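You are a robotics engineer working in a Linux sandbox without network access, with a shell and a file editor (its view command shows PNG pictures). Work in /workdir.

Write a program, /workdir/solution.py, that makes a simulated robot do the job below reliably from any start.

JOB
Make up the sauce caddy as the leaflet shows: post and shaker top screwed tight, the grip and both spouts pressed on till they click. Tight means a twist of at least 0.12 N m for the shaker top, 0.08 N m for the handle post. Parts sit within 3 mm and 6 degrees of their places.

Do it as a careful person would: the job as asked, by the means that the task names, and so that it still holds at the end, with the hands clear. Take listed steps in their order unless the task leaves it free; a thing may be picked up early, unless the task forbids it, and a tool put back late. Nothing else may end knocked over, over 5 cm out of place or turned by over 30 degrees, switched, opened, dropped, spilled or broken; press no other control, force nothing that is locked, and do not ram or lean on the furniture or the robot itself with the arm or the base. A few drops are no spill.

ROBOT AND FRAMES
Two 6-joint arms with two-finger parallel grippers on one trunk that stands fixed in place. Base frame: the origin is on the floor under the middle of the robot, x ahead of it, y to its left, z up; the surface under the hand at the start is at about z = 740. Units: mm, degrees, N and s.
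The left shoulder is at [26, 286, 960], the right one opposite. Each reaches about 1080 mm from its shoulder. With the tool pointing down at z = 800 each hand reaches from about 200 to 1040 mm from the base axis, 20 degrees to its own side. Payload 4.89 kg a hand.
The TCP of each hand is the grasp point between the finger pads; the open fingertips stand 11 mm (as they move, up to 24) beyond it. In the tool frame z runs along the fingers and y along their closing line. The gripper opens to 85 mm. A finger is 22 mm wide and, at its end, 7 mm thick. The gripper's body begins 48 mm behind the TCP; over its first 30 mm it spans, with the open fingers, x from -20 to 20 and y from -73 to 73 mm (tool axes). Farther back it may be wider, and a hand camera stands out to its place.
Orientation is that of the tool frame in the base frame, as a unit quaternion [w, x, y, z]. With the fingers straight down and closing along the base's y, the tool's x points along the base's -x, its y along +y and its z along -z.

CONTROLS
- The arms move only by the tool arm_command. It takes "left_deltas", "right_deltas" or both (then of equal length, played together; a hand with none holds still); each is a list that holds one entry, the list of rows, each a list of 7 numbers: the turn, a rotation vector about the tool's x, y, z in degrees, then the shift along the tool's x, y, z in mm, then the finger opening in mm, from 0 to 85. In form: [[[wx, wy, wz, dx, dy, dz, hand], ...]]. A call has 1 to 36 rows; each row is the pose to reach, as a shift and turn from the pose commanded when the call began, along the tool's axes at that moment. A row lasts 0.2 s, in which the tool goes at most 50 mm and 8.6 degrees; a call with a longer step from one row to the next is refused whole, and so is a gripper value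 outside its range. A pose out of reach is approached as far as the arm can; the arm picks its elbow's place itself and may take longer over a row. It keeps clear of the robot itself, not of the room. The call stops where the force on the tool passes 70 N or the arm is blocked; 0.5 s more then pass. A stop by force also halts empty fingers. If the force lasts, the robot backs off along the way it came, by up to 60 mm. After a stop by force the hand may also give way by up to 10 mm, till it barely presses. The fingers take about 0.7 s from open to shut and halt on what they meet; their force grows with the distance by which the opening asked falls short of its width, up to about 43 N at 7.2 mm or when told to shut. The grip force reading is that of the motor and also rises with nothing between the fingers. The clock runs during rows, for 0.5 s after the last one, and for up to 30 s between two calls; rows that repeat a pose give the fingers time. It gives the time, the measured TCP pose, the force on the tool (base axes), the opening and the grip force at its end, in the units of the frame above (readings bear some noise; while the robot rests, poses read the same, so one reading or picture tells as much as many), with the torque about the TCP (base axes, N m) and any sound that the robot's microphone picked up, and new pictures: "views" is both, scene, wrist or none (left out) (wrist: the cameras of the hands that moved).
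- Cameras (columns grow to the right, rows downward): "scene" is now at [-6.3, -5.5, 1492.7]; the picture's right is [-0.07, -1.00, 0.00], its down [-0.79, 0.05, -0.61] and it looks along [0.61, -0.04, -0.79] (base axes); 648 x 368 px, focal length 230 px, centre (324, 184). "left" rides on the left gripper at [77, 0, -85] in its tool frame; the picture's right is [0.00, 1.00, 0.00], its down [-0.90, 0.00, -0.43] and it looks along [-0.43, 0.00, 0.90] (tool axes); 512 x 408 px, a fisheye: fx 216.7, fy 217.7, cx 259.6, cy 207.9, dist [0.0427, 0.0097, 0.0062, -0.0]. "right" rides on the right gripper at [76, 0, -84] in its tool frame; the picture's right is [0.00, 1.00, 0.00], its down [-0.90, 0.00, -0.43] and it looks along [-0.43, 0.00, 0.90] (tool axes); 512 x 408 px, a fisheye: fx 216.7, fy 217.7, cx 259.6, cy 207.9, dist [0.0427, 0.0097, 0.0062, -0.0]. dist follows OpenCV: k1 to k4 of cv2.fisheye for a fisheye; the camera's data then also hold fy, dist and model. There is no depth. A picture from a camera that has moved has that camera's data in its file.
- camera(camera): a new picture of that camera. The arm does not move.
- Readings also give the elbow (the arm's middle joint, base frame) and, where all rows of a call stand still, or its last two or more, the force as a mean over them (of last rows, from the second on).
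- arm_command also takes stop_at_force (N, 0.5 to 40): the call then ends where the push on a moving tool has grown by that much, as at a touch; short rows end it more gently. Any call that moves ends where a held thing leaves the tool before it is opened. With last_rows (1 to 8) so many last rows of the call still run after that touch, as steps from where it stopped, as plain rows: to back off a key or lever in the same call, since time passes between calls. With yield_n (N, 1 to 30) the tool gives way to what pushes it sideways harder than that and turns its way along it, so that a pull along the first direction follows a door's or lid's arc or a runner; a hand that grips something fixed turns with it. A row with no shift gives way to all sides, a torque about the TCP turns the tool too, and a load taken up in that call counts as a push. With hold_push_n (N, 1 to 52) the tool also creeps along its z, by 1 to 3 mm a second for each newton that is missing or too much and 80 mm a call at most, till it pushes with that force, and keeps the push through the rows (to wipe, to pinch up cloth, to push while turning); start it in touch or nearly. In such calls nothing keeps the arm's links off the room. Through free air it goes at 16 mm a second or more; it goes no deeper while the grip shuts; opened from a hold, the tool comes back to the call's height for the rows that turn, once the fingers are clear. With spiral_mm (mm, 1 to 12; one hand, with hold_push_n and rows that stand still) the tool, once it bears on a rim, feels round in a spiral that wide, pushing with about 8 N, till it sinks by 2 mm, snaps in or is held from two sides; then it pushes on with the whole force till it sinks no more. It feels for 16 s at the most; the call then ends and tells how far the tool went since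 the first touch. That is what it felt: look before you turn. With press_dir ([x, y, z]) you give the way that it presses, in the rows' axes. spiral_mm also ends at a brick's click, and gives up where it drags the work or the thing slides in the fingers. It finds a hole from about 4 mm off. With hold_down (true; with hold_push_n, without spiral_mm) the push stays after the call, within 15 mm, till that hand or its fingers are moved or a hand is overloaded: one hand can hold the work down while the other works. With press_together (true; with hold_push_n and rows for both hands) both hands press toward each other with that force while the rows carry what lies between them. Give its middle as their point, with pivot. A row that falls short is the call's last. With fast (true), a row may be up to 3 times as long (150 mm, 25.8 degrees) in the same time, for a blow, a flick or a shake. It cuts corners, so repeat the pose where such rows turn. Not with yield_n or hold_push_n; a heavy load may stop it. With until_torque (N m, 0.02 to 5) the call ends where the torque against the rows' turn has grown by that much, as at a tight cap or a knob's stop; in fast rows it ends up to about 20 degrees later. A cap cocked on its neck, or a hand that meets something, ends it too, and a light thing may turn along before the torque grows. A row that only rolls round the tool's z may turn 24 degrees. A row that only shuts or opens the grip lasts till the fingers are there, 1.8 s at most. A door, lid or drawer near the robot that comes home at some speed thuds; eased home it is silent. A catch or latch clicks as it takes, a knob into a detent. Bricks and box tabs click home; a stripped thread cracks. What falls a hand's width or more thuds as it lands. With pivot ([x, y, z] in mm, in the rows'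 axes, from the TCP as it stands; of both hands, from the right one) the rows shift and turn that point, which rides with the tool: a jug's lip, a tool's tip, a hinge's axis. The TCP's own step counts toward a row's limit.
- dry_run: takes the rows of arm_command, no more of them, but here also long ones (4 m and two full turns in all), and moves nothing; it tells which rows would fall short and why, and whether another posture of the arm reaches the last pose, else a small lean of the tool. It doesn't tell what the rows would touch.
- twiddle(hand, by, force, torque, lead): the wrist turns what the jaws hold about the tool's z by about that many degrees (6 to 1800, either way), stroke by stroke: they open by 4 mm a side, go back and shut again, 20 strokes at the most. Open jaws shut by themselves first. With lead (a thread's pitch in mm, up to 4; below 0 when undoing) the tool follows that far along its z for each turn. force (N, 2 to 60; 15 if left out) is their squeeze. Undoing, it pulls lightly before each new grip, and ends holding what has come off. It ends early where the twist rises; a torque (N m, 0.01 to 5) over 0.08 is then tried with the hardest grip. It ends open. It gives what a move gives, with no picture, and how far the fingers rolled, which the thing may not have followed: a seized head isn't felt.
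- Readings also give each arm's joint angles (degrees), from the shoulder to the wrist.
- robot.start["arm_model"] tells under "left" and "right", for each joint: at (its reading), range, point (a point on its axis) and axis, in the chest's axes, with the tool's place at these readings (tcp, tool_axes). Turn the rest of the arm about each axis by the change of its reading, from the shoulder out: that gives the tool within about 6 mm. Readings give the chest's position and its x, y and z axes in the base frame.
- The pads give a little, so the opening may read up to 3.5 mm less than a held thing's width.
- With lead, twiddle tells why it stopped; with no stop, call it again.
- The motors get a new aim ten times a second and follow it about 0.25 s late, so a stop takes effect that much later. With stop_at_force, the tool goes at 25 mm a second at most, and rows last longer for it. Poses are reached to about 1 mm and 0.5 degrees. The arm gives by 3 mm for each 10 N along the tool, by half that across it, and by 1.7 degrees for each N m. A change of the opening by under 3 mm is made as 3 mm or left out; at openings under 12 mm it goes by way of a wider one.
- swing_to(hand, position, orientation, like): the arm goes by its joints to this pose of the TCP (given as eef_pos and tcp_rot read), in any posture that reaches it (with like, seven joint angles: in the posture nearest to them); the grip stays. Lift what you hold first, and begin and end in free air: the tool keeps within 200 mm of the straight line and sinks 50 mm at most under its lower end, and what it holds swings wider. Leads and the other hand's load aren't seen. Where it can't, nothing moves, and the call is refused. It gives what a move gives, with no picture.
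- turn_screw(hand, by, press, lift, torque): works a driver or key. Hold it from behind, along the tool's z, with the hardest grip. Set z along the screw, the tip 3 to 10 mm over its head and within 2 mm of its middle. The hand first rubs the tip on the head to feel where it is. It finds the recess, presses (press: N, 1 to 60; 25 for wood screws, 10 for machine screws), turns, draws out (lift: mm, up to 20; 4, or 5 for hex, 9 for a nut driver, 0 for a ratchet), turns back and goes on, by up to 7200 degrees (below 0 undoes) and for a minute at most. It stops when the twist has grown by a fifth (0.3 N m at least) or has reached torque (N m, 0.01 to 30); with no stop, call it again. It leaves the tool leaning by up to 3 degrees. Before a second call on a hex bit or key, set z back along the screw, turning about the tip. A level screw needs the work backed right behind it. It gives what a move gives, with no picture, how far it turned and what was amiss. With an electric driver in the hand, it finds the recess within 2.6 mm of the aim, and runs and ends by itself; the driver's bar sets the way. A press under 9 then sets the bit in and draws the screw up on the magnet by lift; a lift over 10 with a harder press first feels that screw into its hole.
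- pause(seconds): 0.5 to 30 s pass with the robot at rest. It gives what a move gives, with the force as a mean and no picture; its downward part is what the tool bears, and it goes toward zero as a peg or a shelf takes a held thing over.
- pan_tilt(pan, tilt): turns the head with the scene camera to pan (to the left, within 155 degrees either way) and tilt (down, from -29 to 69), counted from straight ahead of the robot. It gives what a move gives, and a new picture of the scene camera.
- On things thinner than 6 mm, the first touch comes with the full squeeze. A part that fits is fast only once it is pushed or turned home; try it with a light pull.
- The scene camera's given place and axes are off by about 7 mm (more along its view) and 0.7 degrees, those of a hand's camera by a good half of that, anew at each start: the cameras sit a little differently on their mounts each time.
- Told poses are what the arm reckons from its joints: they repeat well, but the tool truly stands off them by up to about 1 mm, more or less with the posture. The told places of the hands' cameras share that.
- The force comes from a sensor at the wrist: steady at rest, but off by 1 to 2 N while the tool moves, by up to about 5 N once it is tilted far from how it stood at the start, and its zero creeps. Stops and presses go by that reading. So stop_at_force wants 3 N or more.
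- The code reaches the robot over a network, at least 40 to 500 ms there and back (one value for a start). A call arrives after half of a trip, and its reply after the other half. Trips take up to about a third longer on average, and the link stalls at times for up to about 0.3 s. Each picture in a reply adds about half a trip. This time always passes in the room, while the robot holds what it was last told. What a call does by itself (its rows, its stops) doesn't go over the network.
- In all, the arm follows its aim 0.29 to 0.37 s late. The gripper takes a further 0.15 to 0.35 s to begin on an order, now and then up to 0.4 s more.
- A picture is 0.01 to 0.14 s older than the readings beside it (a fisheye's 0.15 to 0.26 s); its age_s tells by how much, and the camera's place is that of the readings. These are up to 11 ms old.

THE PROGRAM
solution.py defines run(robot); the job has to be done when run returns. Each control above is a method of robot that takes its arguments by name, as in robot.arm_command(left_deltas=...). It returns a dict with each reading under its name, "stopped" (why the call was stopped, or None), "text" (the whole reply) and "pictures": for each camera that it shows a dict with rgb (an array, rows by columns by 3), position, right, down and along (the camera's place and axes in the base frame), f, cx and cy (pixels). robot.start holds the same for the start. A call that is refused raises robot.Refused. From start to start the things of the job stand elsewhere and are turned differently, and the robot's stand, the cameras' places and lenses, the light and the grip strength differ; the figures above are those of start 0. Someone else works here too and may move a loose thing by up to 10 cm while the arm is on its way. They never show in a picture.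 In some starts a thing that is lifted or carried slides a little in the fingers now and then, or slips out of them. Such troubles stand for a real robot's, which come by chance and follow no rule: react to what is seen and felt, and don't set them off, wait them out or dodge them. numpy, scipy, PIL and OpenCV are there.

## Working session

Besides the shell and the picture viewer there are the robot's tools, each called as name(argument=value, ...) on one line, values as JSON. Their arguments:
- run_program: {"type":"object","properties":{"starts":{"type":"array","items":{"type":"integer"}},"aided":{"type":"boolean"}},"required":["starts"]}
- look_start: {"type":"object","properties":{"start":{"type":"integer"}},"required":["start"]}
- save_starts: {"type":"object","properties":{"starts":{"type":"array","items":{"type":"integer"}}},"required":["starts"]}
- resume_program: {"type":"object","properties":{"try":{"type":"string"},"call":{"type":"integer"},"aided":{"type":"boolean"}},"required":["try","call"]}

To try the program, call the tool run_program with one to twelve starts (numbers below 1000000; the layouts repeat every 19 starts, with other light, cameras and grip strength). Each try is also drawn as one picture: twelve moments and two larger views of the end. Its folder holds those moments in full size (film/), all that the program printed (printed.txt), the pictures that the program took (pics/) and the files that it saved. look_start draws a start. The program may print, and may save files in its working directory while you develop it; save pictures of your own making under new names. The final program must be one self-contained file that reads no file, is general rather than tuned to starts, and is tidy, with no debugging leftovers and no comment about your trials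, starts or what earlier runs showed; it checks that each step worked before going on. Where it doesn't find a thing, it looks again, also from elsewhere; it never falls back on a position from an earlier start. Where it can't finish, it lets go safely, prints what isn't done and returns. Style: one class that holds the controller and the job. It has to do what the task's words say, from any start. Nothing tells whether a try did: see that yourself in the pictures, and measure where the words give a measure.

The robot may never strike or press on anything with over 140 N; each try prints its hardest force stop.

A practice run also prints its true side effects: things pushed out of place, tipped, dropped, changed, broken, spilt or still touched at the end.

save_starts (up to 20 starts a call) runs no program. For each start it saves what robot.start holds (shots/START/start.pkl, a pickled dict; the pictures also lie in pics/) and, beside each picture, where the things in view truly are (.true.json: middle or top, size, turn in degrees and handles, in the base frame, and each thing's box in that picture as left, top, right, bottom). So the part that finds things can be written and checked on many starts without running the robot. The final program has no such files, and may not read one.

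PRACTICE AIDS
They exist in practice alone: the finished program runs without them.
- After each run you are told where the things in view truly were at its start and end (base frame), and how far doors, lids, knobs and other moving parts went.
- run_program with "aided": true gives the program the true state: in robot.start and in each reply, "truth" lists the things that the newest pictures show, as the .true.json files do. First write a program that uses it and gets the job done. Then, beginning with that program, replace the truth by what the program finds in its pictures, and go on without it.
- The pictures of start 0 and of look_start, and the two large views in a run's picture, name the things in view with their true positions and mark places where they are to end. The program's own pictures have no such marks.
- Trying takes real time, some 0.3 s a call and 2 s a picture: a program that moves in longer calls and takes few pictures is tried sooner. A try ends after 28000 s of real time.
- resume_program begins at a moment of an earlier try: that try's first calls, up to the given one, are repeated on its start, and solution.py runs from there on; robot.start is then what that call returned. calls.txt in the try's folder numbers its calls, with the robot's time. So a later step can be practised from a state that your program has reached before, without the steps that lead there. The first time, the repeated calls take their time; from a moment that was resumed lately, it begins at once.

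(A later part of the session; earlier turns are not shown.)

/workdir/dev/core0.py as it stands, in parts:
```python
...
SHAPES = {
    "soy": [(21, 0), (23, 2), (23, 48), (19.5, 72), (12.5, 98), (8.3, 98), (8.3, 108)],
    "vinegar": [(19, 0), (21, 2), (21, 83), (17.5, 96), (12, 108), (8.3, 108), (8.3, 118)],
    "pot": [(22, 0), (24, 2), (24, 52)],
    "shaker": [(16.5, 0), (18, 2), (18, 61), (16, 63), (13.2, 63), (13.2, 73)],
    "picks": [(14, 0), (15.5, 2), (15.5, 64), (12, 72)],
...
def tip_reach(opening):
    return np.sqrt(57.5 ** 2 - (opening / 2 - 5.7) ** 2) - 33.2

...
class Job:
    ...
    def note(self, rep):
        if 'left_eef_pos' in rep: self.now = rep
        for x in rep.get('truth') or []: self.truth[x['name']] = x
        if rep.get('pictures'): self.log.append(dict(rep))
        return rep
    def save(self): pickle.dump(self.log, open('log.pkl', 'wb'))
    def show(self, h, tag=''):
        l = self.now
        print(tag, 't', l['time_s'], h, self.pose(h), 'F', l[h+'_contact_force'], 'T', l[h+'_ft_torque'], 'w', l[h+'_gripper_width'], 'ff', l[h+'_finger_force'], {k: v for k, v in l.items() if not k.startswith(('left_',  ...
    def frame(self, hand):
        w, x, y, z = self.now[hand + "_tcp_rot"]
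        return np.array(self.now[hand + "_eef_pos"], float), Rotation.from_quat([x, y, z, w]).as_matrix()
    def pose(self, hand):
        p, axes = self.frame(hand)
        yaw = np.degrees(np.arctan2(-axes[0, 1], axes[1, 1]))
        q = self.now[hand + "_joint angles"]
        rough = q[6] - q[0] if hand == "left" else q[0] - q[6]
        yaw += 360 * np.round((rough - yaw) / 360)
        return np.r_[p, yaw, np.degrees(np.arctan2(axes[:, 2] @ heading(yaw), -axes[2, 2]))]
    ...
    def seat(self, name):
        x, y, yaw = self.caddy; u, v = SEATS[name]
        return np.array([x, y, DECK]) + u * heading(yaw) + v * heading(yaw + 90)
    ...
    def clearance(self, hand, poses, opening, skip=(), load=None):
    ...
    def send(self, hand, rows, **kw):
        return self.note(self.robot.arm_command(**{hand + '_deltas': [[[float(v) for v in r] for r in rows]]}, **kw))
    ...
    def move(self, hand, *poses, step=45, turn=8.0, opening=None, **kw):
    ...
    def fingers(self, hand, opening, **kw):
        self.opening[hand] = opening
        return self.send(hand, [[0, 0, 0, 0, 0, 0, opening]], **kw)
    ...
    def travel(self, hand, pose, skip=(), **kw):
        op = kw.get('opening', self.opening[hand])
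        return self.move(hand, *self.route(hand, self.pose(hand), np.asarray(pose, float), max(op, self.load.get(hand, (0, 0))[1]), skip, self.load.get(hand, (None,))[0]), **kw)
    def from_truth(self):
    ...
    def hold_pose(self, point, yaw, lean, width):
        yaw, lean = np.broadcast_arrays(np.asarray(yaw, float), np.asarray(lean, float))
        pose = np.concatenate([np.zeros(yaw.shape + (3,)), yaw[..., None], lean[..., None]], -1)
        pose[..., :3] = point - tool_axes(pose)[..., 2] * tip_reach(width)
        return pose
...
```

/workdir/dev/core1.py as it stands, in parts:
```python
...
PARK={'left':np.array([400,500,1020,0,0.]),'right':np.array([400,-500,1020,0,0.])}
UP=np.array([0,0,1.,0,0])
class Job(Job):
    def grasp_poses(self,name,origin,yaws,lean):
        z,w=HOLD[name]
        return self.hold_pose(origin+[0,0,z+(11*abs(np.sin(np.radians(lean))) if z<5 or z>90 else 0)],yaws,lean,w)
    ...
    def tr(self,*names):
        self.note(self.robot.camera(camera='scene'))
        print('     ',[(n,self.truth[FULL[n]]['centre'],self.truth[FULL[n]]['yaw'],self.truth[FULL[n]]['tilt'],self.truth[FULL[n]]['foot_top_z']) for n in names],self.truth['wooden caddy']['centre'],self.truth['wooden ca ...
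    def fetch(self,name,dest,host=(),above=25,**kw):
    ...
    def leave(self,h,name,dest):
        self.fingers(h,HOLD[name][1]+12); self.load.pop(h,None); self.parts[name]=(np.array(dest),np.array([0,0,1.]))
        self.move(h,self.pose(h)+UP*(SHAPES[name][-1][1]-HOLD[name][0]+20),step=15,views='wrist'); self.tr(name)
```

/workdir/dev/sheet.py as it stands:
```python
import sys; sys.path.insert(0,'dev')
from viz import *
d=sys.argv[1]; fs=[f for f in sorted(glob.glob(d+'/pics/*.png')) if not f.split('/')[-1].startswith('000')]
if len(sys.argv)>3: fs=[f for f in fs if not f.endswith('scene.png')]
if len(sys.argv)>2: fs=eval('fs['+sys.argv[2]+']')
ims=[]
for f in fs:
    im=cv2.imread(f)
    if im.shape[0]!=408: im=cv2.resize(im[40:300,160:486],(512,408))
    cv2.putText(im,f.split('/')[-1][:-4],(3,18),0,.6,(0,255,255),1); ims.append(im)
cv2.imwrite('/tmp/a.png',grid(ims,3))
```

View /tmp/a.png

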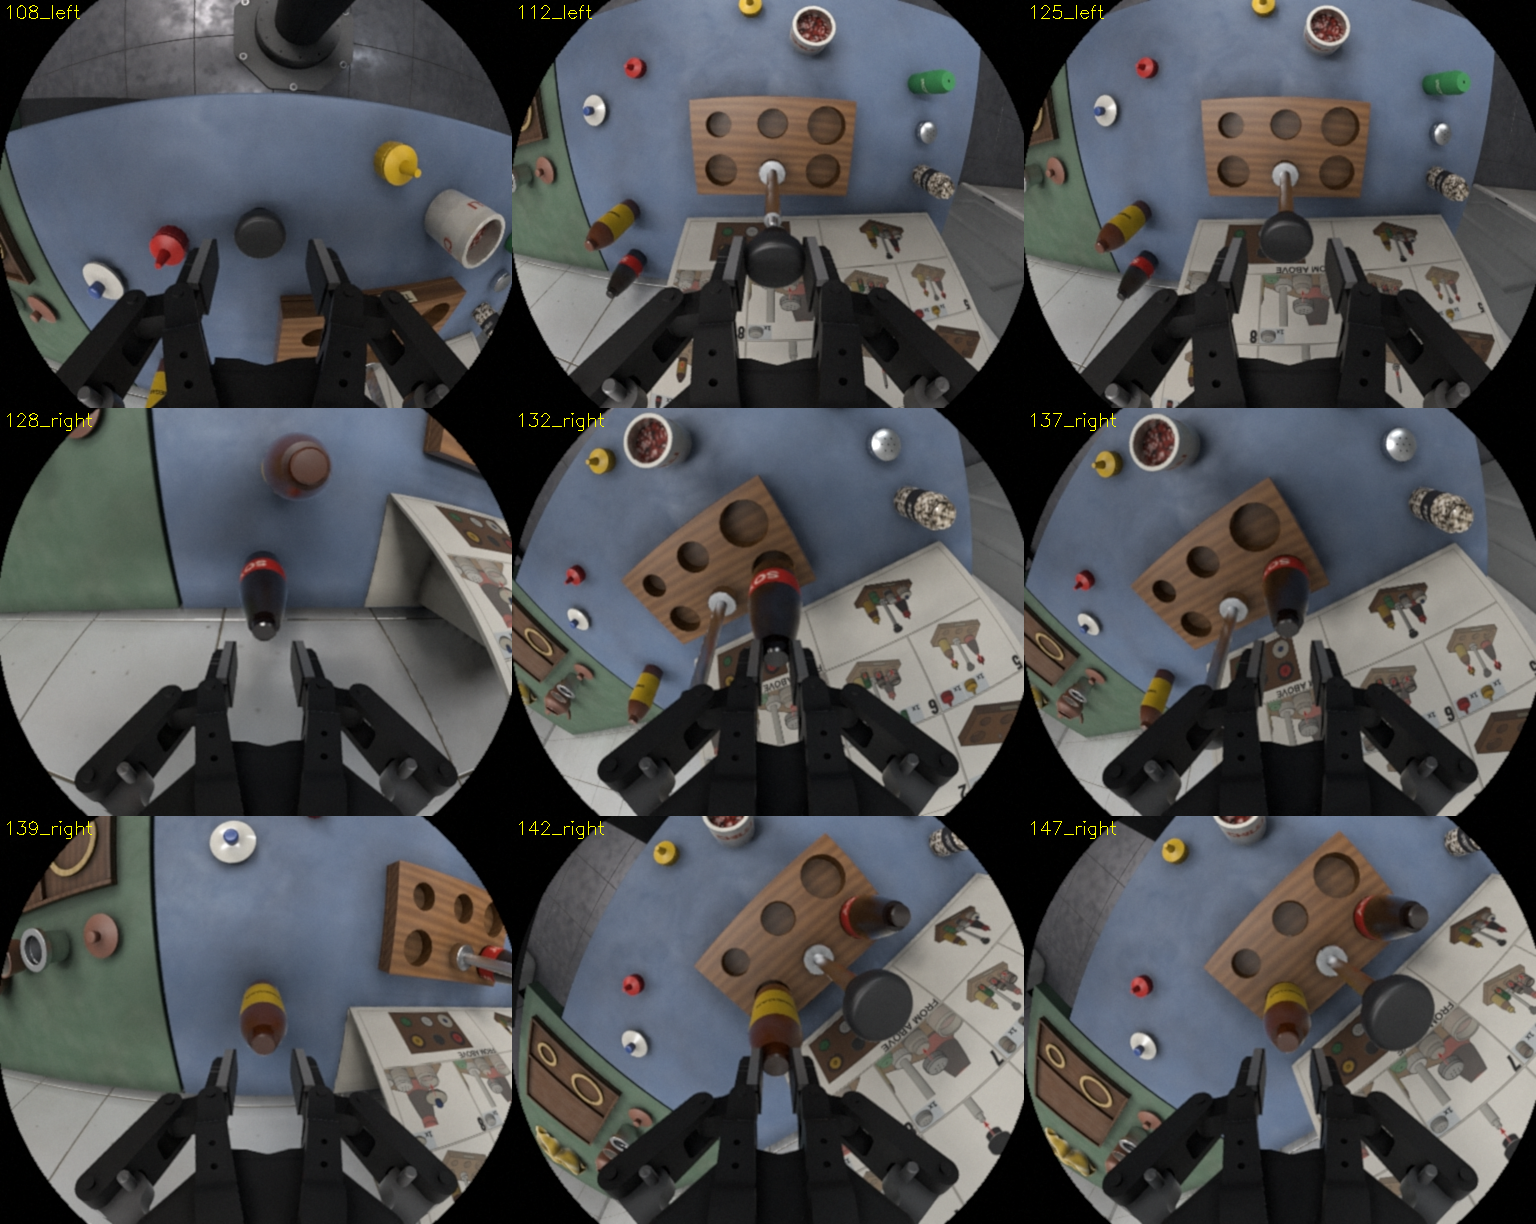

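```bash
cd /workdir && cat > dev/e8.py <<'EOF'
def run(robot):
    j=Job(robot); h='right'
    j.move(h,j.pose(h)+UP*100)
    j.move(h,[450,-300,1020,0,0],PARK['right'],views='scene')
    j.from_truth(); j.caddy=np.array([530.05,-10.8,-89.7]); print(j.parts.keys())
    for n,host in (('red','soy'),('yellow','vinegar')):
        dest=j.parts[host][0]+[0,0,SHAPES[host][-1][1]-10]
        h,b=j.fetch(n,dest,(host,))
        j.move(h,b-UP*8,step=2,stop_at_force=4); j.show(h,'touch'); print(b); j.tr(n)
        for f in (8,15,22,30,38):
            r=j.send(h,[[0,0,0,0,0,0,0]]*6,hold_push_n=f); j.show(h,'press%d'%f); j.tr(n)
            if r.get('heard'): break
        j.leave(h,n,dest)
    for n in ('pot','shaker','picks'):
        dest=j.seat(n)-[0,0,20]
        h,b=j.fetch(n,dest,above=35)
        j.move(h,b-UP*10,step=4,stop_at_force=6); j.show(h,'touch'); print(b); j.tr(n)
        j.leave(h,n,dest)
    j.save()
EOF
cat dev/core0.py dev/core1.py dev/e8.py > solution.py; tail -3 runs/012_start0/calls.txt
```

```text
121 202.2 s arm_command
122 203.3 s arm_command
123 203.4 s camera
```

resume_program(try="runs/012_start0", call=123, aided=true)

```text
start 0: the program ran to its end; ended at 316 s after 69 calls; force stops 0; side effects: none; picture: runs/013_start0/film.png
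truly, at the start (base frame, mm): wooden caddy middle [530.0, -11.0, 761.0], turned -90.0 degrees; soy bottle middle [740.0, -281.0, 794.0], turned -55.0 degrees; vinegar bottle middle [633.0, -261.0, 799.0], turned 88.0 degrees; chilli pot middle [384.0, 34.0, 766.0], turned -115.0 degrees; pepper shaker middle [565.0, 235.0, 776.0], turned 20.0 degrees; toothpick holder middle [425.0, 200.0, 776.0], turned 49.0 degrees; chilli pot lid middle [457.0, -292.0, 754.0], turned -19.0 degrees; handle post middle [566.0, -269.0, 751.0], turned 98.0 degrees; handle grip middle [390.0, -135.0, 753.0], turned -117.0 degrees; red spout middle [408.0, -205.0, 756.0], turned 28.0 degrees; yellow spout middle [342.0, -40.0, 756.0], turned -79.0 degrees; shaker top middle [495.0, 226.0, 749.0], turned -170.0 degrees; caddy leaflet middle [712.0, 62.0, 883.0], turned -88.0 degrees; clay lid middle [545.0, -463.0, 754.0], turned -90.0 degrees; tea strainer middle [545.0, -550.0, 765.0], turned -90.0 degrees; clay cup middle [545.0, -636.0, 765.0], turned -90.0 degrees
truly, at the end (base frame, mm): wooden caddy middle [530.0, -11.0, 761.0], turned -90.0 degrees; soy bottle middle [561.0, 57.0, 804.0], turned -86.0 degrees; vinegar bottle middle [561.0, -78.0, 809.0], turned 43.0 degrees; chilli pot middle [500.0, 57.0, 776.0], turned -145.0 degrees; pepper shaker middle [501.0, -11.0, 786.0], turned -25.0 degrees; toothpick holder middle [500.0, -79.0, 786.0], turned 79.0 degrees; chilli pot lid middle [457.0, -292.0, 754.0], turned -19.0 degrees; handle post middle [560.0, -11.0, 843.0], turned -53.0 degrees; handle grip middle [560.0, -11.0, 918.0], turned -117.0 degrees; red spout middle [561.0, 57.0, 865.0], turned -18.0 degrees; yellow spout middle [561.0, -78.0, 876.0], turned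 -142.0 degrees; shaker top middle [495.0, 226.0, 749.0], turned -170.0 degrees; caddy leaflet middle [712.0, 62.0, 883.0], turned -88.0 degrees; clay lid middle [545.0, -463.0, 754.0], turned -90.0 degrees; door lever middle [826.0, 511.0, 1021.0], turned to -0.0 degrees (shut 0.0, open 40.0)
truly, parts that move: light switch rocker turns from -7 (shut) to 7 (open) degrees: 7 at the start, 7 to 7 on the way, 7 at the end; door lever turns from 0 (shut) to 40 (open) degrees: -0 at the start, -0 to -0 on the way, -0 at the end
, 0.0, 0.0] T [-0.01, -0.01, 0.01] w 47.6 ff 41.9 {} 
hover t 270.6 left [500.1   57.8  838.4  -30.27   0.06] F [-0.2, -0.2, -0.6] T [0.02, -0.04, 0.0] w 47.6 ff 42.0 {} 
      [('pot', [500.0, 57.0, 811.0], -145.0, 0, [785.0, 838.0])] [530.0, -11.0, 761.0] -90.0
touch t 273.6 left [499.6   56.8  802.8  -29.55   0.14] F [0.2, 0.1, 0.8] T [-0.01, -0.07, 0.0] w 47.6 ff 42.1 {} stopped in row 12 (left hand): the force on the tool changed by as much as was asked; the commanded pose now l
[499.69  57.04 803.31 -30.     0.  ]
      [('pot', [500.0, 57.0, 776.0], -145.0, 0, [750.0, 802.0])] [530.0, -11.0, 761.0] -90.0
      [('pot', [500.0, 57.0, 776.0], -145.0, 0, [750.0, 802.0])] [530.0, -11.0, 761.0] -90.0
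== shaker left [560.22 235.   803.97   0.    12.  ] [496.67  -7.58 814.47 -45.    12.  ] 30.0 11.355200436152728
shut t 283.2 left [559.7  234.5  803.6   -0.14  11.93] F [0.0, -0.5, 0.2] T [0.03, -0.01, 0.02] w 36.0 ff 42.4 {} 
hover t 286.6 left [497.2   -8.3  849.5  -44.93  11.94] F [-0.5, -0.4, -0.7] T [0.04, -0.07, 0.02] w 36.0 ff 42.6 {} 
      [('shaker', [502.0, -12.0, 822.0], -25.0, 0, [786.0, 859.0])] [530.0, -11.0, 761.0] -90.0
touch t 289.7 left [497.5   -7.3  813.5  -44.93  11.94] F [-0.4, -0.2, 0.0] T [0.0, -0.11, 0.03] w 36.0 ff 42.9 {} stopped in row 12 (left hand): the force on the tool changed by as much as was asked; the commanded pose now l
[496.67  -7.58 814.47 -45.    12.  ]
      [('shaker', [501.0, -11.0, 787.0], -25.0, 0, [750.0, 823.0])] [530.0, -11.0, 761.0] -90.0
      [('shaker', [501.0, -11.0, 786.0], -25.0, 0, [750.0, 823.0])] [530.0, -11.0, 761.0] -90.0
== picks right [425.   200.   805.46   0.     0.  ] [500.41 -78.96 815.46  30.     0.  ] 30.0 9.123300448661084
shut t 306.7 right [425.3  200.1  806.     0.11   0.11] F [-0.7, -0.1, 1.0] T [0.03, -0.11, 0.0] w 30.8 ff 42.9 {} 
hover t 310.0 right [498.4  -78.9  850.5   29.8   -0.17] F [-0.8, -0.8, 0.6] T [0.11, -0.1, 0.01] w 30.8 ff 42.8 {} 
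      [('picks', [498.0, -80.0, 821.0], 79.0, 1, [785.0, 857.0])] [530.0, -11.0, 761.0] -90.0
touch t 313.1 right [500.8  -79.   815.6   29.8    0.06] F [-0.7, -0.5, 0.6] T [0.08, -0.09, 0.0] w 30.8 ff 42.9 {} stopped in row 12 (right hand): the force on the tool changed by as much as was asked; the commanded pose now 
[500.41 -78.96 815.46  30.     0.  ]
      [('picks', [500.0, -79.0, 786.0], 79.0, 0, [750.0, 822.0])] [530.0, -11.0, 761.0] -90.0
      [('picks', [500.0, -79.0, 786.0], 79.0, 0, [750.0, 822.0])] [530.0, -11.0, 761.0] -90.0
```

```bash
cd /workdir && cat runs/013_start0/printed.txt | cut -c1-230; python3 dev/sheet.py runs/013_start0 ':' w
```

```text
dict_keys(['soy', 'vinegar', 'pot', 'shaker', 'picks', 'lid', 'post', 'grip', 'red', 'yellow', 'top'])
== red left [ 408.  -205.   766.2    0.     0. ] [560.   57.  874.7 -45.    0. ] 30.0 12.10787326367014
shut t 216.7 left [ 407.6  -204.9   766.9     0.11    0.23] F [-0.4, -0.2, 0.3] T [0.03, -0.07, -0.01] w 28.0 ff 42.7 {} 
hover t 220.3 left [561.9   56.2  899.   -45.39   0.19] F [-0.3, 0.1, 0.0] T [-0.02, -0.04, 0.0] w 28.0 ff 42.8 {} 
      [('red', [563.0, 56.0, 889.0], -18.0, 0, [872.0, 905.0])] [530.0, -11.0, 761.0] -90.0
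touch t 223.2 left [561.    57.1  884.1  -45.28   0.09] F [-0.1, -0.1, 0.5] T [0.01, 0.01, 0.01] w 28.0 ff 42.8 {} stopped in row 11 (left hand): the force on the tool changed by as much as was asked; the commanded pose now l
[560.   57.  874.7 -45.    0. ]
      [('red', [562.0, 56.0, 874.0], -18.0, 0, [857.0, 891.0])] [530.0, -11.0, 761.0] -90.0
press8 t 225.1 left [561.1   57.   884.   -45.28   0.04] F [-1.6, 1.0, 9.0] T [0.05, 0.1, 0.0] w 28.0 ff 43.4 {} 
      [('red', [562.0, 56.0, 874.0], -18.0, 0, [857.0, 890.0])] [530.0, -11.0, 761.0] -90.0
press15 t 227.1 left [561.5   56.6  875.6  -45.28   0.56] F [-1.5, 0.6, 12.3] T [-0.07, -0.03, 0.0] w 28.0 ff 43.0 {} 
      [('red', [563.0, 55.0, 866.0], -18.0, 5, [848.0, 884.0])] [530.0, -11.0, 761.0] -90.0
press22 t 229.0 left [561.3   56.5  874.5  -45.28   0.47] F [-2.9, 1.4, 20.6] T [0.01, -0.03, -0.01] w 28.0 ff 43.1 {'heard': 'snap'} 
      [('red', [562.0, 56.0, 865.0], -18.0, 1, [848.0, 882.0])] [530.0, -11.0, 761.0] -90.0
      [('red', [561.0, 57.0, 865.0], -18.0, 0, [848.0, 881.0])] [530.0, -11.0, 761.0] -90.0
== yellow left [342.  -40.  766.2  15.    0. ] [561.  -78.  884.7 -45.    0. ] 16.840306462462458 12.200224996279815
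shut t 240.0 left [342.6  -40.2  766.5   14.82  -0.14] F [-0.4, -0.7, 0.2] T [0.09, -0.08, 0.01] w 28.0 ff 43.0 {} 
hover t 243.5 left [560.5  -78.   910.6  -45.03   0.08] F [-0.1, -0.4, 0.2] T [0.04, 0.0, 0.01] w 28.0 ff 42.9 {} 
      [('yellow', [560.0, -77.0, 900.0], -139.0, 0, [883.0, 916.0])] [530.0, -11.0, 761.0] -90.0
touch t 247.1 left [560.9  -78.1  886.2  -44.77   0.06] F [0.0, -0.1, 1.0] T [-0.02, 0.0, 0.0] w 28.0 ff 42.6 {} stopped in row 15 (left hand): the force on the tool changed by as much as was asked; the commanded pose now l
[561.  -78.  884.7 -45.    0. ]
      [('yellow', [560.0, -78.0, 876.0], -139.0, 0, [859.0, 892.0])] [530.0, -11.0, 761.0] -90.0
press8 t 249.1 left [561.4  -78.5  886.1  -44.77  -0.11] F [0.1, 0.6, 6.0] T [0.0, -0.06, 0.01] w 28.0 ff 43.0 {} 
      [('yellow', [561.0, -78.0, 876.0], -139.0, 0, [859.0, 892.0])] [530.0, -11.0, 761.0] -90.0
press15 t 251.0 left [561.3  -78.6  885.6  -44.77   0.26] F [-0.7, 1.0, 15.7] T [0.05, -0.01, 0.01] w 28.0 ff 42.6 {} 
      [('yellow', [561.0, -78.0, 876.0], -139.0, 0, [859.0, 892.0])] [530.0, -11.0, 761.0] -90.0
press22 t 252.9 left [561.5  -78.5  885.6  -44.77   0.26] F [-1.2, 0.5, 21.7] T [0.04, 0.09, 0.01] w 28.0 ff 42.4 {} 
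      [('yellow', [561.0, -78.0, 876.0], -139.0, 0, [859.0, 892.0])] [530.0, -11.0, 761.0] -90.0
press30 t 254.9 left [562.   -78.9  883.9  -44.82   0.57] F [-1.0, 1.2, 28.2] T [0.02, 0.04, 0.01] w 27.6 ff 42.9 {} 
      [('yellow', [561.0, -79.0, 875.0], -141.0, 0, [859.0, 892.0])] [530.0, -11.0, 761.0] -90.0
press38 t 256.8 left [562.2  -79.2  877.9  -44.82   0.72] F [-2.0, 0.5, 38.5] T [0.01, 0.1, 0.01] w 27.2 ff 42.7 {} 
      [('yellow', [562.0, -79.0, 875.0], -145.0, 0, [859.0, 892.0])] [530.0, -11.0, 761.0] -90.0
      [('yellow', [561.0, -78.0, 876.0], -142.0, 0, [859.0, 892.0])] [530.0, -11.0, 761.0] -90.0
== pot left [384.    34.   793.31   0.     0.  ] [499.69  57.04 803.31 -30.     0.  ] 30.0 9.882360974677207
shut t 268.1 left [384.1   33.9  792.9    0.23   0.23] F [0.2, 0.0, 0.0] T [-0.01, -0.01, 0.01] w 47.6 ff 41.9 {} 
hover t 270.6 left [500.1   57.8  838.4  -30.27   0.06] F [-0.2, -0.2, -0.6] T [0.02, -0.04, 0.0] w 47.6 ff 42.0 {} 
      [('pot', [500.0, 57.0, 811.0], -145.0, 0, [785.0, 838.0])] [530.0, -11.0, 761.0] -90.0
touch t 273.6 left [499.6   56.8  802.8  -29.55   0.14] F [0.2, 0.1, 0.8] T [-0.01, -0.07, 0.0] w 47.6 ff 42.1 {} stopped in row 12 (left hand): the force on the tool changed by as much as was asked; the commanded pose now l
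[499.69  57.04 803.31 -30.     0.  ]
      [('pot', [500.0, 57.0, 776.0], -145.0, 0, [750.0, 802.0])] [530.0, -11.0, 761.0] -90.0
      [('pot', [500.0, 57.0, 776.0], -145.0, 0, [750.0, 802.0])] [530.0, -11.0, 761.0] -90.0
== shaker left [560.22 235.   803.97   0.    12.  ] [496.67  -7.58 814.47 -45.    12.  ] 30.0 11.355200436152728
shut t 283.2 left [559.7  234.5  803.6   -0.14  11.93] F [0.0, -0.5, 0.2] T [0.03, -0.01, 0.02] w 36.0 ff 42.4 {} 
hover t 286.6 left [497.2   -8.3  849.5  -44.93  11.94] F [-0.5, -0.4, -0.7] T [0.04, -0.07, 0.02] w 36.0 ff 42.6 {} 
      [('shaker', [502.0, -12.0, 822.0], -25.0, 0, [786.0, 859.0])] [530.0, -11.0, 761.0] -90.0
touch t 289.7 left [497.5   -7.3  813.5  -44.93  11.94] F [-0.4, -0.2, 0.0] T [0.0, -0.11, 0.03] w 36.0 ff 42.9 {} stopped in row 12 (left hand): the force on the tool changed by as much as was asked; the commanded pose now l
[496.67  -7.58 814.47 -45.    12.  ]
      [('shaker', [501.0, -11.0, 787.0], -25.0, 0, [750.0, 823.0])] [530.0, -11.0, 761.0] -90.0
      [('shaker', [501.0, -11.0, 786.0], -25.0, 0, [750.0, 823.0])] [530.0, -11.0, 761.0] -90.0
== picks right [425.   200.   805.46   0.     0.  ] [500.41 -78.96 815.46  30.     0.  ] 30.0 9.123300448661084
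shut t 306.7 right [425.3  200.1  806.     0.11   0.11] F [-0.7, -0.1, 1.0] T [0.03, -0.11, 0.0] w 30.8 ff 42.9 {} 
hover t 310.0 right [498.4  -78.9  850.5   29.8   -0.17] F [-0.8, -0.8, 0.6] T [0.11, -0.1, 0.01] w 30.8 ff 42.8 {} 
      [('picks', [498.0, -80.0, 821.0], 79.0, 1, [785.0, 857.0])] [530.0, -11.0, 761.0] -90.0
touch t 313.1 right [500.8  -79.   815.6   29.8    0.06] F [-0.7, -0.5, 0.6] T [0.08, -0.09, 0.0] w 30.8 ff 42.9 {} stopped in row 12 (right hand): the force on the tool changed by as much as was asked; the commanded pose now 
[500.41 -78.96 815.46  30.     0.  ]
      [('picks', [500.0, -79.0, 786.0], 79.0, 0, [750.0, 822.0])] [530.0, -11.0, 761.0] -90.0
      [('picks', [500.0, -79.0, 786.0], 79.0, 0, [750.0, 822.0])] [530.0, -11.0, 761.0] -90.0
```

```bash
cd /workdir && cat > dev/e9.py <<'EOF'
def run(robot):
    j=Job(robot); h='right'
    j.move(h,j.pose(h)+UP*100)
    j.move(h,[450,-300,1020,0,0],PARK['right'],views='scene')
    j.from_truth(); j.caddy=np.array([530.05,-10.8,-89.7]); print(j.parts.keys())
    h='left'; o=j.parts['yellow'][0]
    b=j.hold_pose(o+[0,0,18],-45,0,13)
    j.travel(h,b+UP*25,opening=13,views='wrist')
    j.move(h,b-UP*5,step=2,stop_at_force=4,views='wrist'); j.show(h,'touch'); print(b); j.tr('yellow')
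    for f in (15,22,30,38,45,52):
        r=j.send(h,[[0,0,0,0,0,0,13]]*6,hold_push_n=f); j.show(h,'press%d'%f); j.tr('yellow')
        if r.get('heard'): break
    j.move(h,j.pose(h)+UP*50,views='wrist'); j.tr('yellow')
    dest=j.parts['shaker'][0]+[0,0,63]
    h,b=j.fetch('top',dest,('shaker',),leans=(20,),hands=('left',))
    b=j.grasp_poses('top',dest,60,20)
    print([(y,round(float(j.clearance(h,j.grasp_poses('top',dest,y,20),45,('shaker','top'))[0]))) for y in range(-100,101,20)])
    j.move(h,b+UP*25,views='wrist')
    j.move(h,b-UP*8,step=2,stop_at_force=4,views='wrist'); j.show(h,'touch'); print(b); j.tr('top','shaker')
    j.save()
EOF
cat dev/core0.py dev/core1.py dev/e9.py > solution.py; tail -1 runs/013_start0/calls.txt
```

```text
192 316.0 s camera
```

resume_program(try="runs/013_start0", call=192, aided=true)

```text
start 0: the program ran to its end; ended at 357 s after 23 calls; force stops 0; side effects: sc pepper top is still touched; picture: runs/014_start0/film.png
truly, at the start (base frame, mm): wooden caddy middle [530.0, -11.0, 761.0], turned -90.0 degrees; soy bottle middle [740.0, -281.0, 794.0], turned -55.0 degrees; vinegar bottle middle [633.0, -261.0, 799.0], turned 88.0 degrees; chilli pot middle [384.0, 34.0, 766.0], turned -115.0 degrees; pepper shaker middle [565.0, 235.0, 776.0], turned 20.0 degrees; toothpick holder middle [425.0, 200.0, 776.0], turned 49.0 degrees; chilli pot lid middle [457.0, -292.0, 754.0], turned -19.0 degrees; handle post middle [566.0, -269.0, 751.0], turned 98.0 degrees; handle grip middle [390.0, -135.0, 753.0], turned -117.0 degrees; red spout middle [408.0, -205.0, 756.0], turned 28.0 degrees; yellow spout middle [342.0, -40.0, 756.0], turned -79.0 degrees; shaker top middle [495.0, 226.0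, 749.0], turned -170.0 degrees; caddy leaflet middle [712.0, 62.0, 883.0], turned -88.0 degrees; clay lid middle [545.0, -463.0, 754.0], turned -90.0 degrees; tea strainer middle [545.0, -550.0, 765.0], turned -90.0 degrees; clay cup middle [545.0, -636.0, 765.0], turned -90.0 degrees
truly, at the end (base frame, mm): wooden caddy middle [531.0, -11.0, 761.0], turned -90.0 degrees; soy bottle middle [561.0, 57.0, 804.0], turned -86.0 degrees; vinegar bottle middle [561.0, -79.0, 809.0], turned 43.0 degrees; chilli pot middle [500.0, 57.0, 776.0], turned -145.0 degrees; pepper shaker middle [501.0, -11.0, 787.0], turned -25.0 degrees; toothpick holder middle [500.0, -79.0, 786.0], turned 79.0 degrees; chilli pot lid middle [457.0, -292.0, 754.0], turned -19.0 degrees; handle post middle [561.0, -11.0, 843.0], turned -53.0 degrees; handle grip middle [561.0, -11.0, 918.0], turned -117.0 degrees; red spout middle [561.0, 57.0, 865.0], turned -18.0 degrees; yellow spout middle [561.0, -79.0, 875.0], turned -142.0 degrees; shaker top middle [501.0, -11.0, 828.0], turned 175.0 degrees; caddy leaflet middle [712.0, 62.0, 883.0], turned -88.0 degrees; tea strainer middle [545.0, -550.0, 765.0], turned -90.0 degrees; tea tray middle [360.0, -605.0, 747.0], turned 0.0 degrees; clay lid middle [545.0, -463.0, 754.0], turned -90.0 degrees
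truly, parts that move: door lever turns from 0 (shut) to 40 (open) degrees: -0 at the start, -0 to -0 on the way, -0 at the end; light switch rocker turns from -7 (shut) to 7 (open) degrees: 7 at the start, 7 to 7 on the way, 7 at the end
dict_keys(['soy', 'vinegar', 'pot', 'shaker', 'picks', 'lid', 'post', 'grip', 'red', 'yellow', 'top'])
touch t 328.8 left [561.3  -77.7  901.2  -45.03  -0.15] F [-0.3, 0.2, 1.6] T [-0.03, 0.0, 0.0] w 12.8 ff 0.1 {} stopped in row 15 (left hand): the force on the tool changed by as much as was asked; the commanded pose now l
[561.   -78.   901.79 -45.     0.  ]
      [('yellow', [561.0, -78.0, 876.0], -142.0, 0, [859.0, 892.0])] [530.0, -11.0, 761.0] -90.0
press15 t 330.8 left [561.4  -78.2  900.4  -45.03   0.21] F [-1.1, 1.4, 14.4] T [0.03, 0.04, 0.0] w 13.2 ff 1.1 {} 
      [('yellow', [561.0, -79.0, 876.0], -142.0, 1, [859.0, 892.0])] [530.0, -11.0, 761.0] -90.0
press22 t 332.7 left [561.5  -78.8  900.1  -45.03   0.32] F [-2.0, 1.9, 21.7] T [-0.03, 0.06, 0.0] w 13.2 ff 2.5 {} 
      [('yellow', [562.0, -79.0, 876.0], -142.0, 1, [859.0, 892.0])] [530.0, -11.0, 761.0] -90.0
press30 t 334.7 left [561.8  -79.   899.8  -45.03   0.47] F [-3.0, 1.3, 29.8] T [0.03, 0.08, 0.01] w 13.2 ff 2.5 {} 
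      [('yellow', [562.0, -79.0, 875.0], -142.0, 1, [858.0, 892.0])] [530.0, -11.0, 761.0] -90.0
press38 t 337.2 left [562.2  -79.6  899.8  -45.03   1.04] F [-4.6, 2.7, 39.7] T [0.05, 0.11, 0.0] w 9.6 ff 25.7 {'heard': 'snap'} 
      [('yellow', [562.0, -80.0, 875.0], -142.0, 1, [858.0, 891.0])] [531.0, -11.0, 761.0] -90.0
      [('yellow', [561.0, -79.0, 875.0], -142.0, 0, [858.0, 891.0])] [531.0, -11.0, 761.0] -90.0
== top left [492.96 218.38 767.45  75.    20.  ] [493.11 -11.   839.95   0.    20.  ] 19.02170975137505 14.297458387094366
shut t 348.2 left [492.9  218.3  767.6   75.05  19.97] F [-0.1, 0.2, 1.1] T [-0.04, 0.01, 0.0] w 34.8 ff 43.5 {} 
hover t 351.7 left [493.9  -11.8  864.8   -0.02  19.7 ] F [-0.1, -0.6, 0.2] T [0.06, -0.02, 0.05] w 34.8 ff 43.1 {} 
      [('top', [502.0, -12.0, 846.0], 115.0, 0, [837.0, 855.0])] [531.0, -11.0, 761.0] -90.0
[(-100, -14), (-80, -6), (-60, 10), (-40, 16), (-20, 14), (0, 15), (20, 14), (40, 17), (60, 10), (80, -6), (100, -14)]
touch t 357.0 left [496.8  -17.5  846.2   60.1   20.08] F [-0.2, 0.3, 0.5] T [-0.05, -0.02, 0.0] w 34.8 ff 43.1 {} stopped in row 12 (left hand): the force on the tool changed by as much as was asked; the commanded pose now l
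[497.05 -17.84 839.95  60.    20.  ]
      [('top', [501.0, -11.0, 828.0], 175.0, 0, [819.0, 837.0]), ('shaker', [501.0, -11.0, 787.0], -25.0, 0, [750.0, 823.0])] [531.0, -11.0, 761.0] -90.0
```

```bash
cd /workdir && cat runs/014_start0/printed.txt | cut -c1-230; python3 dev/sheet.py runs/014_start0 ':' w; tail -3 runs/014_start0/calls.txt
```

```text
dict_keys(['soy', 'vinegar', 'pot', 'shaker', 'picks', 'lid', 'post', 'grip', 'red', 'yellow', 'top'])
touch t 328.8 left [561.3  -77.7  901.2  -45.03  -0.15] F [-0.3, 0.2, 1.6] T [-0.03, 0.0, 0.0] w 12.8 ff 0.1 {} stopped in row 15 (left hand): the force on the tool changed by as much as was asked; the commanded pose now l
[561.   -78.   901.79 -45.     0.  ]
      [('yellow', [561.0, -78.0, 876.0], -142.0, 0, [859.0, 892.0])] [530.0, -11.0, 761.0] -90.0
press15 t 330.8 left [561.4  -78.2  900.4  -45.03   0.21] F [-1.1, 1.4, 14.4] T [0.03, 0.04, 0.0] w 13.2 ff 1.1 {} 
      [('yellow', [561.0, -79.0, 876.0], -142.0, 1, [859.0, 892.0])] [530.0, -11.0, 761.0] -90.0
press22 t 332.7 left [561.5  -78.8  900.1  -45.03   0.32] F [-2.0, 1.9, 21.7] T [-0.03, 0.06, 0.0] w 13.2 ff 2.5 {} 
      [('yellow', [562.0, -79.0, 876.0], -142.0, 1, [859.0, 892.0])] [530.0, -11.0, 761.0] -90.0
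press30 t 334.7 left [561.8  -79.   899.8  -45.03   0.47] F [-3.0, 1.3, 29.8] T [0.03, 0.08, 0.01] w 13.2 ff 2.5 {} 
      [('yellow', [562.0, -79.0, 875.0], -142.0, 1, [858.0, 892.0])] [530.0, -11.0, 761.0] -90.0
press38 t 337.2 left [562.2  -79.6  899.8  -45.03   1.04] F [-4.6, 2.7, 39.7] T [0.05, 0.11, 0.0] w 9.6 ff 25.7 {'heard': 'snap'} 
      [('yellow', [562.0, -80.0, 875.0], -142.0, 1, [858.0, 891.0])] [531.0, -11.0, 761.0] -90.0
      [('yellow', [561.0, -79.0, 875.0], -142.0, 0, [858.0, 891.0])] [531.0, -11.0, 761.0] -90.0
== top left [492.96 218.38 767.45  75.    20.  ] [493.11 -11.   839.95   0.    20.  ] 19.02170975137505 14.297458387094366
shut t 348.2 left [492.9  218.3  767.6   75.05  19.97] F [-0.1, 0.2, 1.1] T [-0.04, 0.01, 0.0] w 34.8 ff 43.5 {} 
hover t 351.7 left [493.9  -11.8  864.8   -0.02  19.7 ] F [-0.1, -0.6, 0.2] T [0.06, -0.02, 0.05] w 34.8 ff 43.1 {} 
      [('top', [502.0, -12.0, 846.0], 115.0, 0, [837.0, 855.0])] [531.0, -11.0, 761.0] -90.0
[(-100, -14), (-80, -6), (-60, 10), (-40, 16), (-20, 14), (0, 15), (20, 14), (40, 17), (60, 10), (80, -6), (100, -14)]
touch t 357.0 left [496.8  -17.5  846.2   60.1   20.08] F [-0.2, 0.3, 0.5] T [-0.05, -0.02, 0.0] w 34.8 ff 43.1 {} stopped in row 12 (left hand): the force on the tool changed by as much as was asked; the commanded pose now l
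[497.05 -17.84 839.95  60.    20.  ]
      [('top', [501.0, -11.0, 828.0], 175.0, 0, [819.0, 837.0]), ('shaker', [501.0, -11.0, 787.0], -25.0, 0, [750.0, 823.0])] [531.0, -11.0, 761.0] -90.0
213 354.1 s arm_command
214 357.0 s arm_command
215 357.1 s camera
```

View /tmp/a.png

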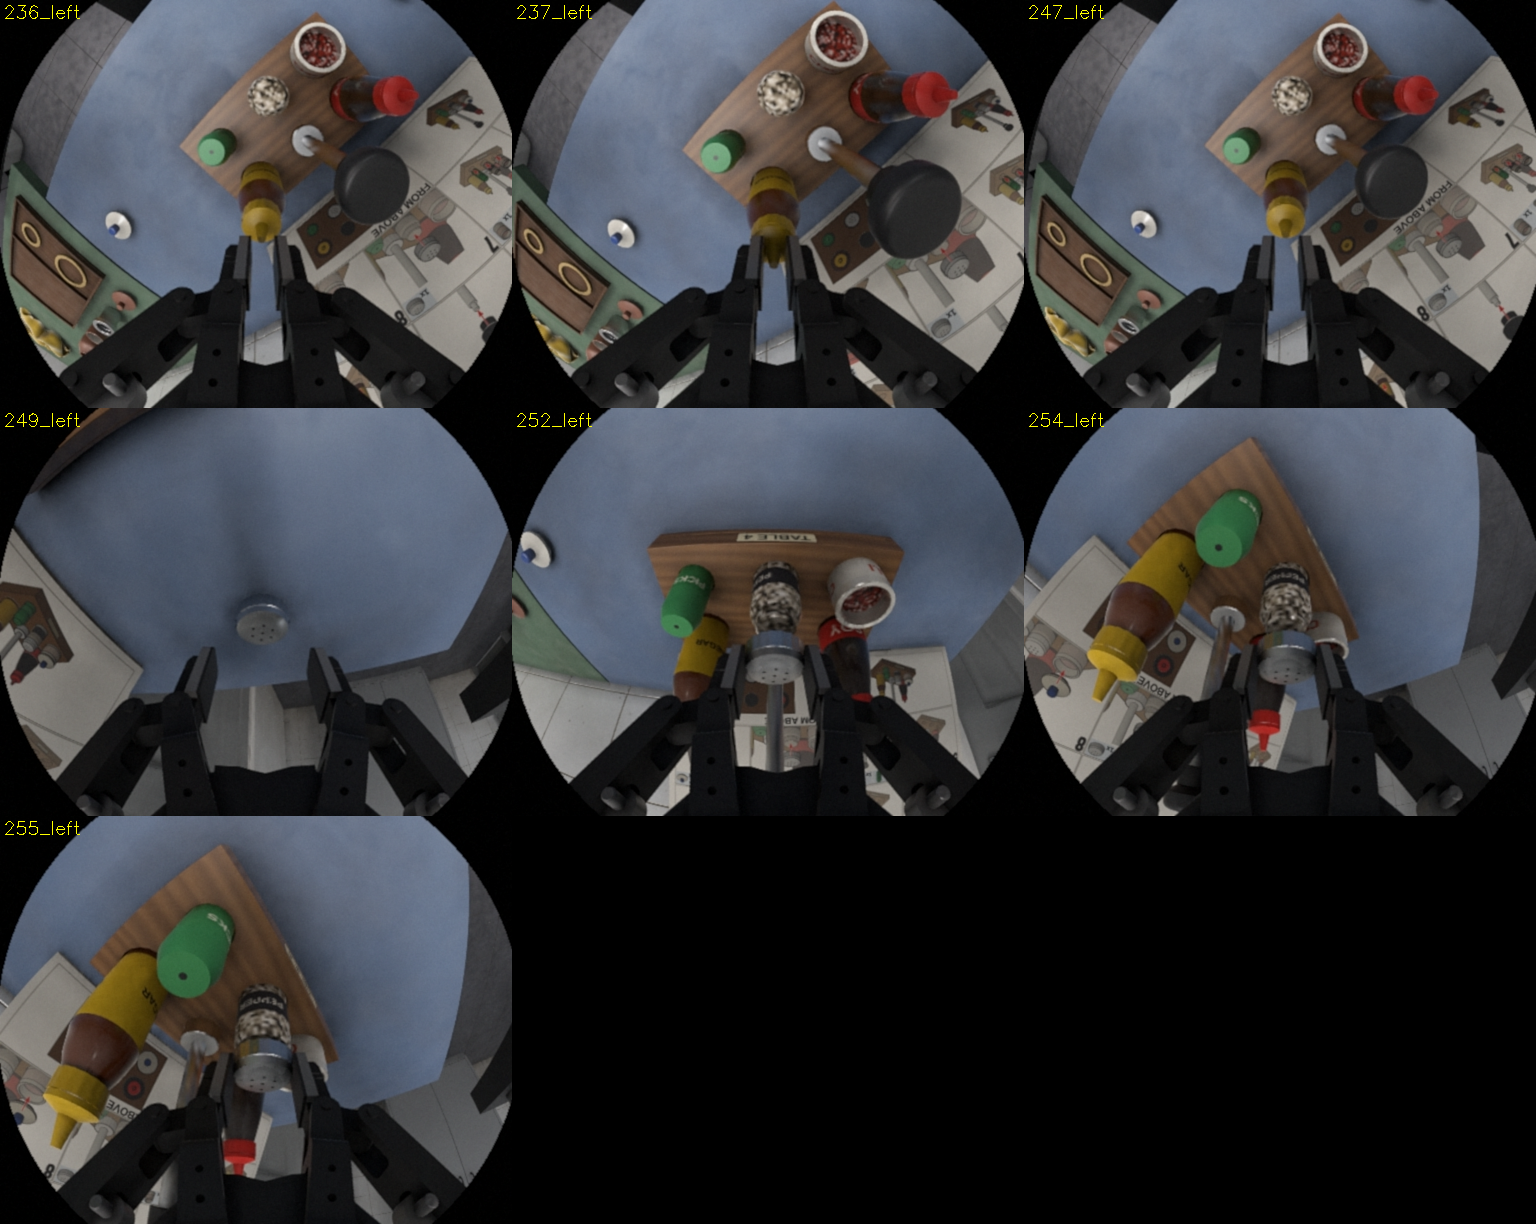

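```bash
cd /workdir && cat > dev/e10.py <<'EOF'
def run(robot):
    j=Job(robot); h='left'; j.opening[h]=0
    j.note(robot.camera(camera='scene'))
    def turn(by,op,step=8,lift=0,**kw):
        p,R=j.frame(h); down=R.T@[0,0,-1]; n=int(np.ceil(abs(by)/step))
        rows=[[*(down*by*(i+1)/n),*(-down*lift),op] for i in range(n)]
        if 'hold_push_n' in kw: kw['press_dir']=[float(v) for v in down]
        return j.send(h,rows,pivot=[0,0,float(tip_reach(35))],**kw)
    for k in range(12):
        r=turn(120,0,hold_push_n=15,until_torque=0.15); j.show(h,'turn'); j.tr('top','shaker')
        if r['stopped']: break
        j.fingers(h,45)
        turn(-120,45,lift=5.5)
        j.fingers(h,0); j.show(h,'shut')
    j.save()
EOF
cat dev/core0.py dev/core1.py dev/e10.py > solution.py
```

```text
(no output)
```

resume_program(try="runs/014_start0", call=214, aided=true)

```text
start 0: the program ran to its end; ended at 405 s after 23 calls; force stops 0; side effects: sc pepper is still touched; sc pepper top is still touched; picture: runs/015_start0/film.png
truly, at the start (base frame, mm): wooden caddy middle [530.0, -11.0, 761.0], turned -90.0 degrees; soy bottle middle [740.0, -281.0, 794.0], turned -55.0 degrees; vinegar bottle middle [633.0, -261.0, 799.0], turned 88.0 degrees; chilli pot middle [384.0, 34.0, 766.0], turned -115.0 degrees; pepper shaker middle [565.0, 235.0, 776.0], turned 20.0 degrees; toothpick holder middle [425.0, 200.0, 776.0], turned 49.0 degrees; chilli pot lid middle [457.0, -292.0, 754.0], turned -19.0 degrees; handle post middle [566.0, -269.0, 751.0], turned 98.0 degrees; handle grip middle [390.0, -135.0, 753.0], turned -117.0 degrees; red spout middle [408.0, -205.0, 756.0], turned 28.0 degrees; yellow spout middle [342.0, -40.0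, 756.0], turned -79.0 degrees; shaker top middle [495.0, 226.0, 749.0], turned -170.0 degrees; caddy leaflet middle [712.0, 62.0, 883.0], turned -88.0 degrees; clay lid middle [545.0, -463.0, 754.0], turned -90.0 degrees; tea strainer middle [545.0, -550.0, 765.0], turned -90.0 degrees; clay cup middle [545.0, -636.0, 765.0], turned -90.0 degrees
truly, at the end (base frame, mm): wooden caddy middle [531.0, -11.0, 761.0], turned -90.0 degrees; soy bottle middle [561.0, 57.0, 804.0], turned -86.0 degrees; vinegar bottle middle [561.0, -79.0, 809.0], turned 43.0 degrees; chilli pot middle [500.0, 57.0, 776.0], turned -145.0 degrees; pepper shaker middle [501.0, -12.0, 787.0], turned -50.0 degrees; toothpick holder middle [500.0, -79.0, 786.0], turned 79.0 degrees; chilli pot lid middle [457.0, -292.0, 754.0], turned -19.0 degrees; handle post middle [561.0, -11.0, 843.0], turned -53.0 degrees; handle grip middle [561.0, -11.0, 918.0], turned -117.0 degrees; red spout middle [561.0, 57.0, 865.0], turned -18.0 degrees; yellow spout middle [561.0, -79.0, 875.0], turned -142.0 degrees; shaker top middle [501.0, -12.0, 823.0], turned -1.0 degrees; caddy leaflet middle [712.0, 62.0, 883.0], turned -88.0 degrees; tea strainer middle [545.0, -550.0, 765.0], turned -90.0 degrees; tea tray middle [360.0, -605.0, 747.0], turned 0.0 degrees; clay lid middle [545.0, -463.0, 754.0], turned -90.0 degrees
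truly, parts that move: door lever turns from 0 (shut) to 40 (open) degrees: -0 at the start, -0 to -0 on the way, -0 at the end
turn t 360.8 left [497.3   -4.3  845.   -59.96  20.73] F [-2.0, 0.3, 14.9] T [-0.02, -0.13, 0.08] w 34.8 ff 42.1 {} 
      [('top', [502.0, -11.0, 827.0], 55.0, 0, [817.0, 836.0]), ('shaker', [502.0, -11.0, 786.0], -28.0, 0, [750.0, 823.0])] [531.0, -11.0, 761.0] -90.0
shut t 368.2 left [497.2  -18.3  843.3   59.97  20.58] F [-0.3, 0.0, 0.6] T [0.0, 0.01, -0.01] w 34.8 ff 42.5 {} 
turn t 371.9 left [496.6   -4.1  841.7  -59.77  20.97] F [-0.6, -0.8, 14.7] T [-0.11, -0.09, 0.07] w 34.8 ff 42.8 {} 
      [('top', [501.0, -12.0, 826.0], -65.0, 0, [816.0, 835.0]), ('shaker', [502.0, -11.0, 786.0], -30.0, 0, [750.0, 823.0])] [531.0, -11.0, 761.0] -90.0
shut t 379.2 left [496.6  -18.1  840.3   60.3   21.35] F [0.0, 0.1, 0.3] T [-0.02, 0.02, 0.0] w 34.8 ff 42.8 {} 
turn t 383.6 left [496.8   -4.3  838.6  -60.02  22.02] F [-2.4, -0.6, 16.4] T [-0.08, -0.01, 0.06] w 34.8 ff 42.6 {} 
      [('top', [502.0, -12.0, 825.0], 175.0, 0, [815.0, 834.0]), ('shaker', [502.0, -12.0, 786.0], -32.0, 0, [750.0, 823.0])] [531.0, -11.0, 761.0] -90.0
shut t 390.9 left [496.4  -18.7  836.3   60.11  22.38] F [0.0, 0.0, 0.1] T [0.01, 0.03, 0.01] w 35.2 ff 42.7 {} 
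turn t 394.6 left [496.7   -4.3  834.6  -59.75  22.92] F [-2.0, -2.3, 15.1] T [-0.07, -0.1, 0.08] w 34.8 ff 42.9 {} 
      [('top', [502.0, -12.0, 824.0], 56.0, 0, [815.0, 833.0]), ('shaker', [502.0, -12.0, 786.0], -34.0, 0, [750.0, 823.0])] [531.0, -11.0, 761.0] -90.0
shut t 402.4 left [496.5  -19.   833.3   59.98  23.32] F [0.2, 0.1, 0.7] T [-0.03, 0.05, 0.01] w 34.8 ff 42.7 {} 
turn t 405.2 left [492.1  -12.2  832.1    2.95  23.92] F [-0.4, -0.3, 1.6] T [0.05, 0.08, 0.04] w 34.8 ff 43.1 {} stopped in row 8 (left hand): the torque grew by the amount asked; the commanded pose is now the measured one
      [('top', [501.0, -12.0, 823.0], -1.0, 0, [814.0, 832.0]), ('shaker', [501.0, -12.0, 787.0], -50.0, 0, [750.0, 823.0])] [531.0, -11.0, 761.0] -90.0
```

```bash
cd /workdir && cat runs/015_start0/printed.txt | cut -c1-230; tail -3 runs/015_start0/calls.txt
```

```text
turn t 360.8 left [497.3   -4.3  845.   -59.96  20.73] F [-2.0, 0.3, 14.9] T [-0.02, -0.13, 0.08] w 34.8 ff 42.1 {} 
      [('top', [502.0, -11.0, 827.0], 55.0, 0, [817.0, 836.0]), ('shaker', [502.0, -11.0, 786.0], -28.0, 0, [750.0, 823.0])] [531.0, -11.0, 761.0] -90.0
shut t 368.2 left [497.2  -18.3  843.3   59.97  20.58] F [-0.3, 0.0, 0.6] T [0.0, 0.01, -0.01] w 34.8 ff 42.5 {} 
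turn t 371.9 left [496.6   -4.1  841.7  -59.77  20.97] F [-0.6, -0.8, 14.7] T [-0.11, -0.09, 0.07] w 34.8 ff 42.8 {} 
      [('top', [501.0, -12.0, 826.0], -65.0, 0, [816.0, 835.0]), ('shaker', [502.0, -11.0, 786.0], -30.0, 0, [750.0, 823.0])] [531.0, -11.0, 761.0] -90.0
shut t 379.2 left [496.6  -18.1  840.3   60.3   21.35] F [0.0, 0.1, 0.3] T [-0.02, 0.02, 0.0] w 34.8 ff 42.8 {} 
turn t 383.6 left [496.8   -4.3  838.6  -60.02  22.02] F [-2.4, -0.6, 16.4] T [-0.08, -0.01, 0.06] w 34.8 ff 42.6 {} 
      [('top', [502.0, -12.0, 825.0], 175.0, 0, [815.0, 834.0]), ('shaker', [502.0, -12.0, 786.0], -32.0, 0, [750.0, 823.0])] [531.0, -11.0, 761.0] -90.0
shut t 390.9 left [496.4  -18.7  836.3   60.11  22.38] F [0.0, 0.0, 0.1] T [0.01, 0.03, 0.01] w 35.2 ff 42.7 {} 
turn t 394.6 left [496.7   -4.3  834.6  -59.75  22.92] F [-2.0, -2.3, 15.1] T [-0.07, -0.1, 0.08] w 34.8 ff 42.9 {} 
      [('top', [502.0, -12.0, 824.0], 56.0, 0, [815.0, 833.0]), ('shaker', [502.0, -12.0, 786.0], -34.0, 0, [750.0, 823.0])] [531.0, -11.0, 761.0] -90.0
shut t 402.4 left [496.5  -19.   833.3   59.98  23.32] F [0.2, 0.1, 0.7] T [-0.03, 0.05, 0.01] w 34.8 ff 42.7 {} 
turn t 405.2 left [492.1  -12.2  832.1    2.95  23.92] F [-0.4, -0.3, 1.6] T [0.05, 0.08, 0.04] w 34.8 ff 43.1 {} stopped in row 8 (left hand): the torque grew by the amount asked; the commanded pose is now the measured one
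      [('top', [501.0, -12.0, 823.0], -1.0, 0, [814.0, 832.0]), ('shaker', [501.0, -12.0, 787.0], -50.0, 0, [750.0, 823.0])] [531.0, -11.0, 761.0] -90.0
235 402.4 s arm_command
236 405.2 s arm_command
237 405.3 s camera
```

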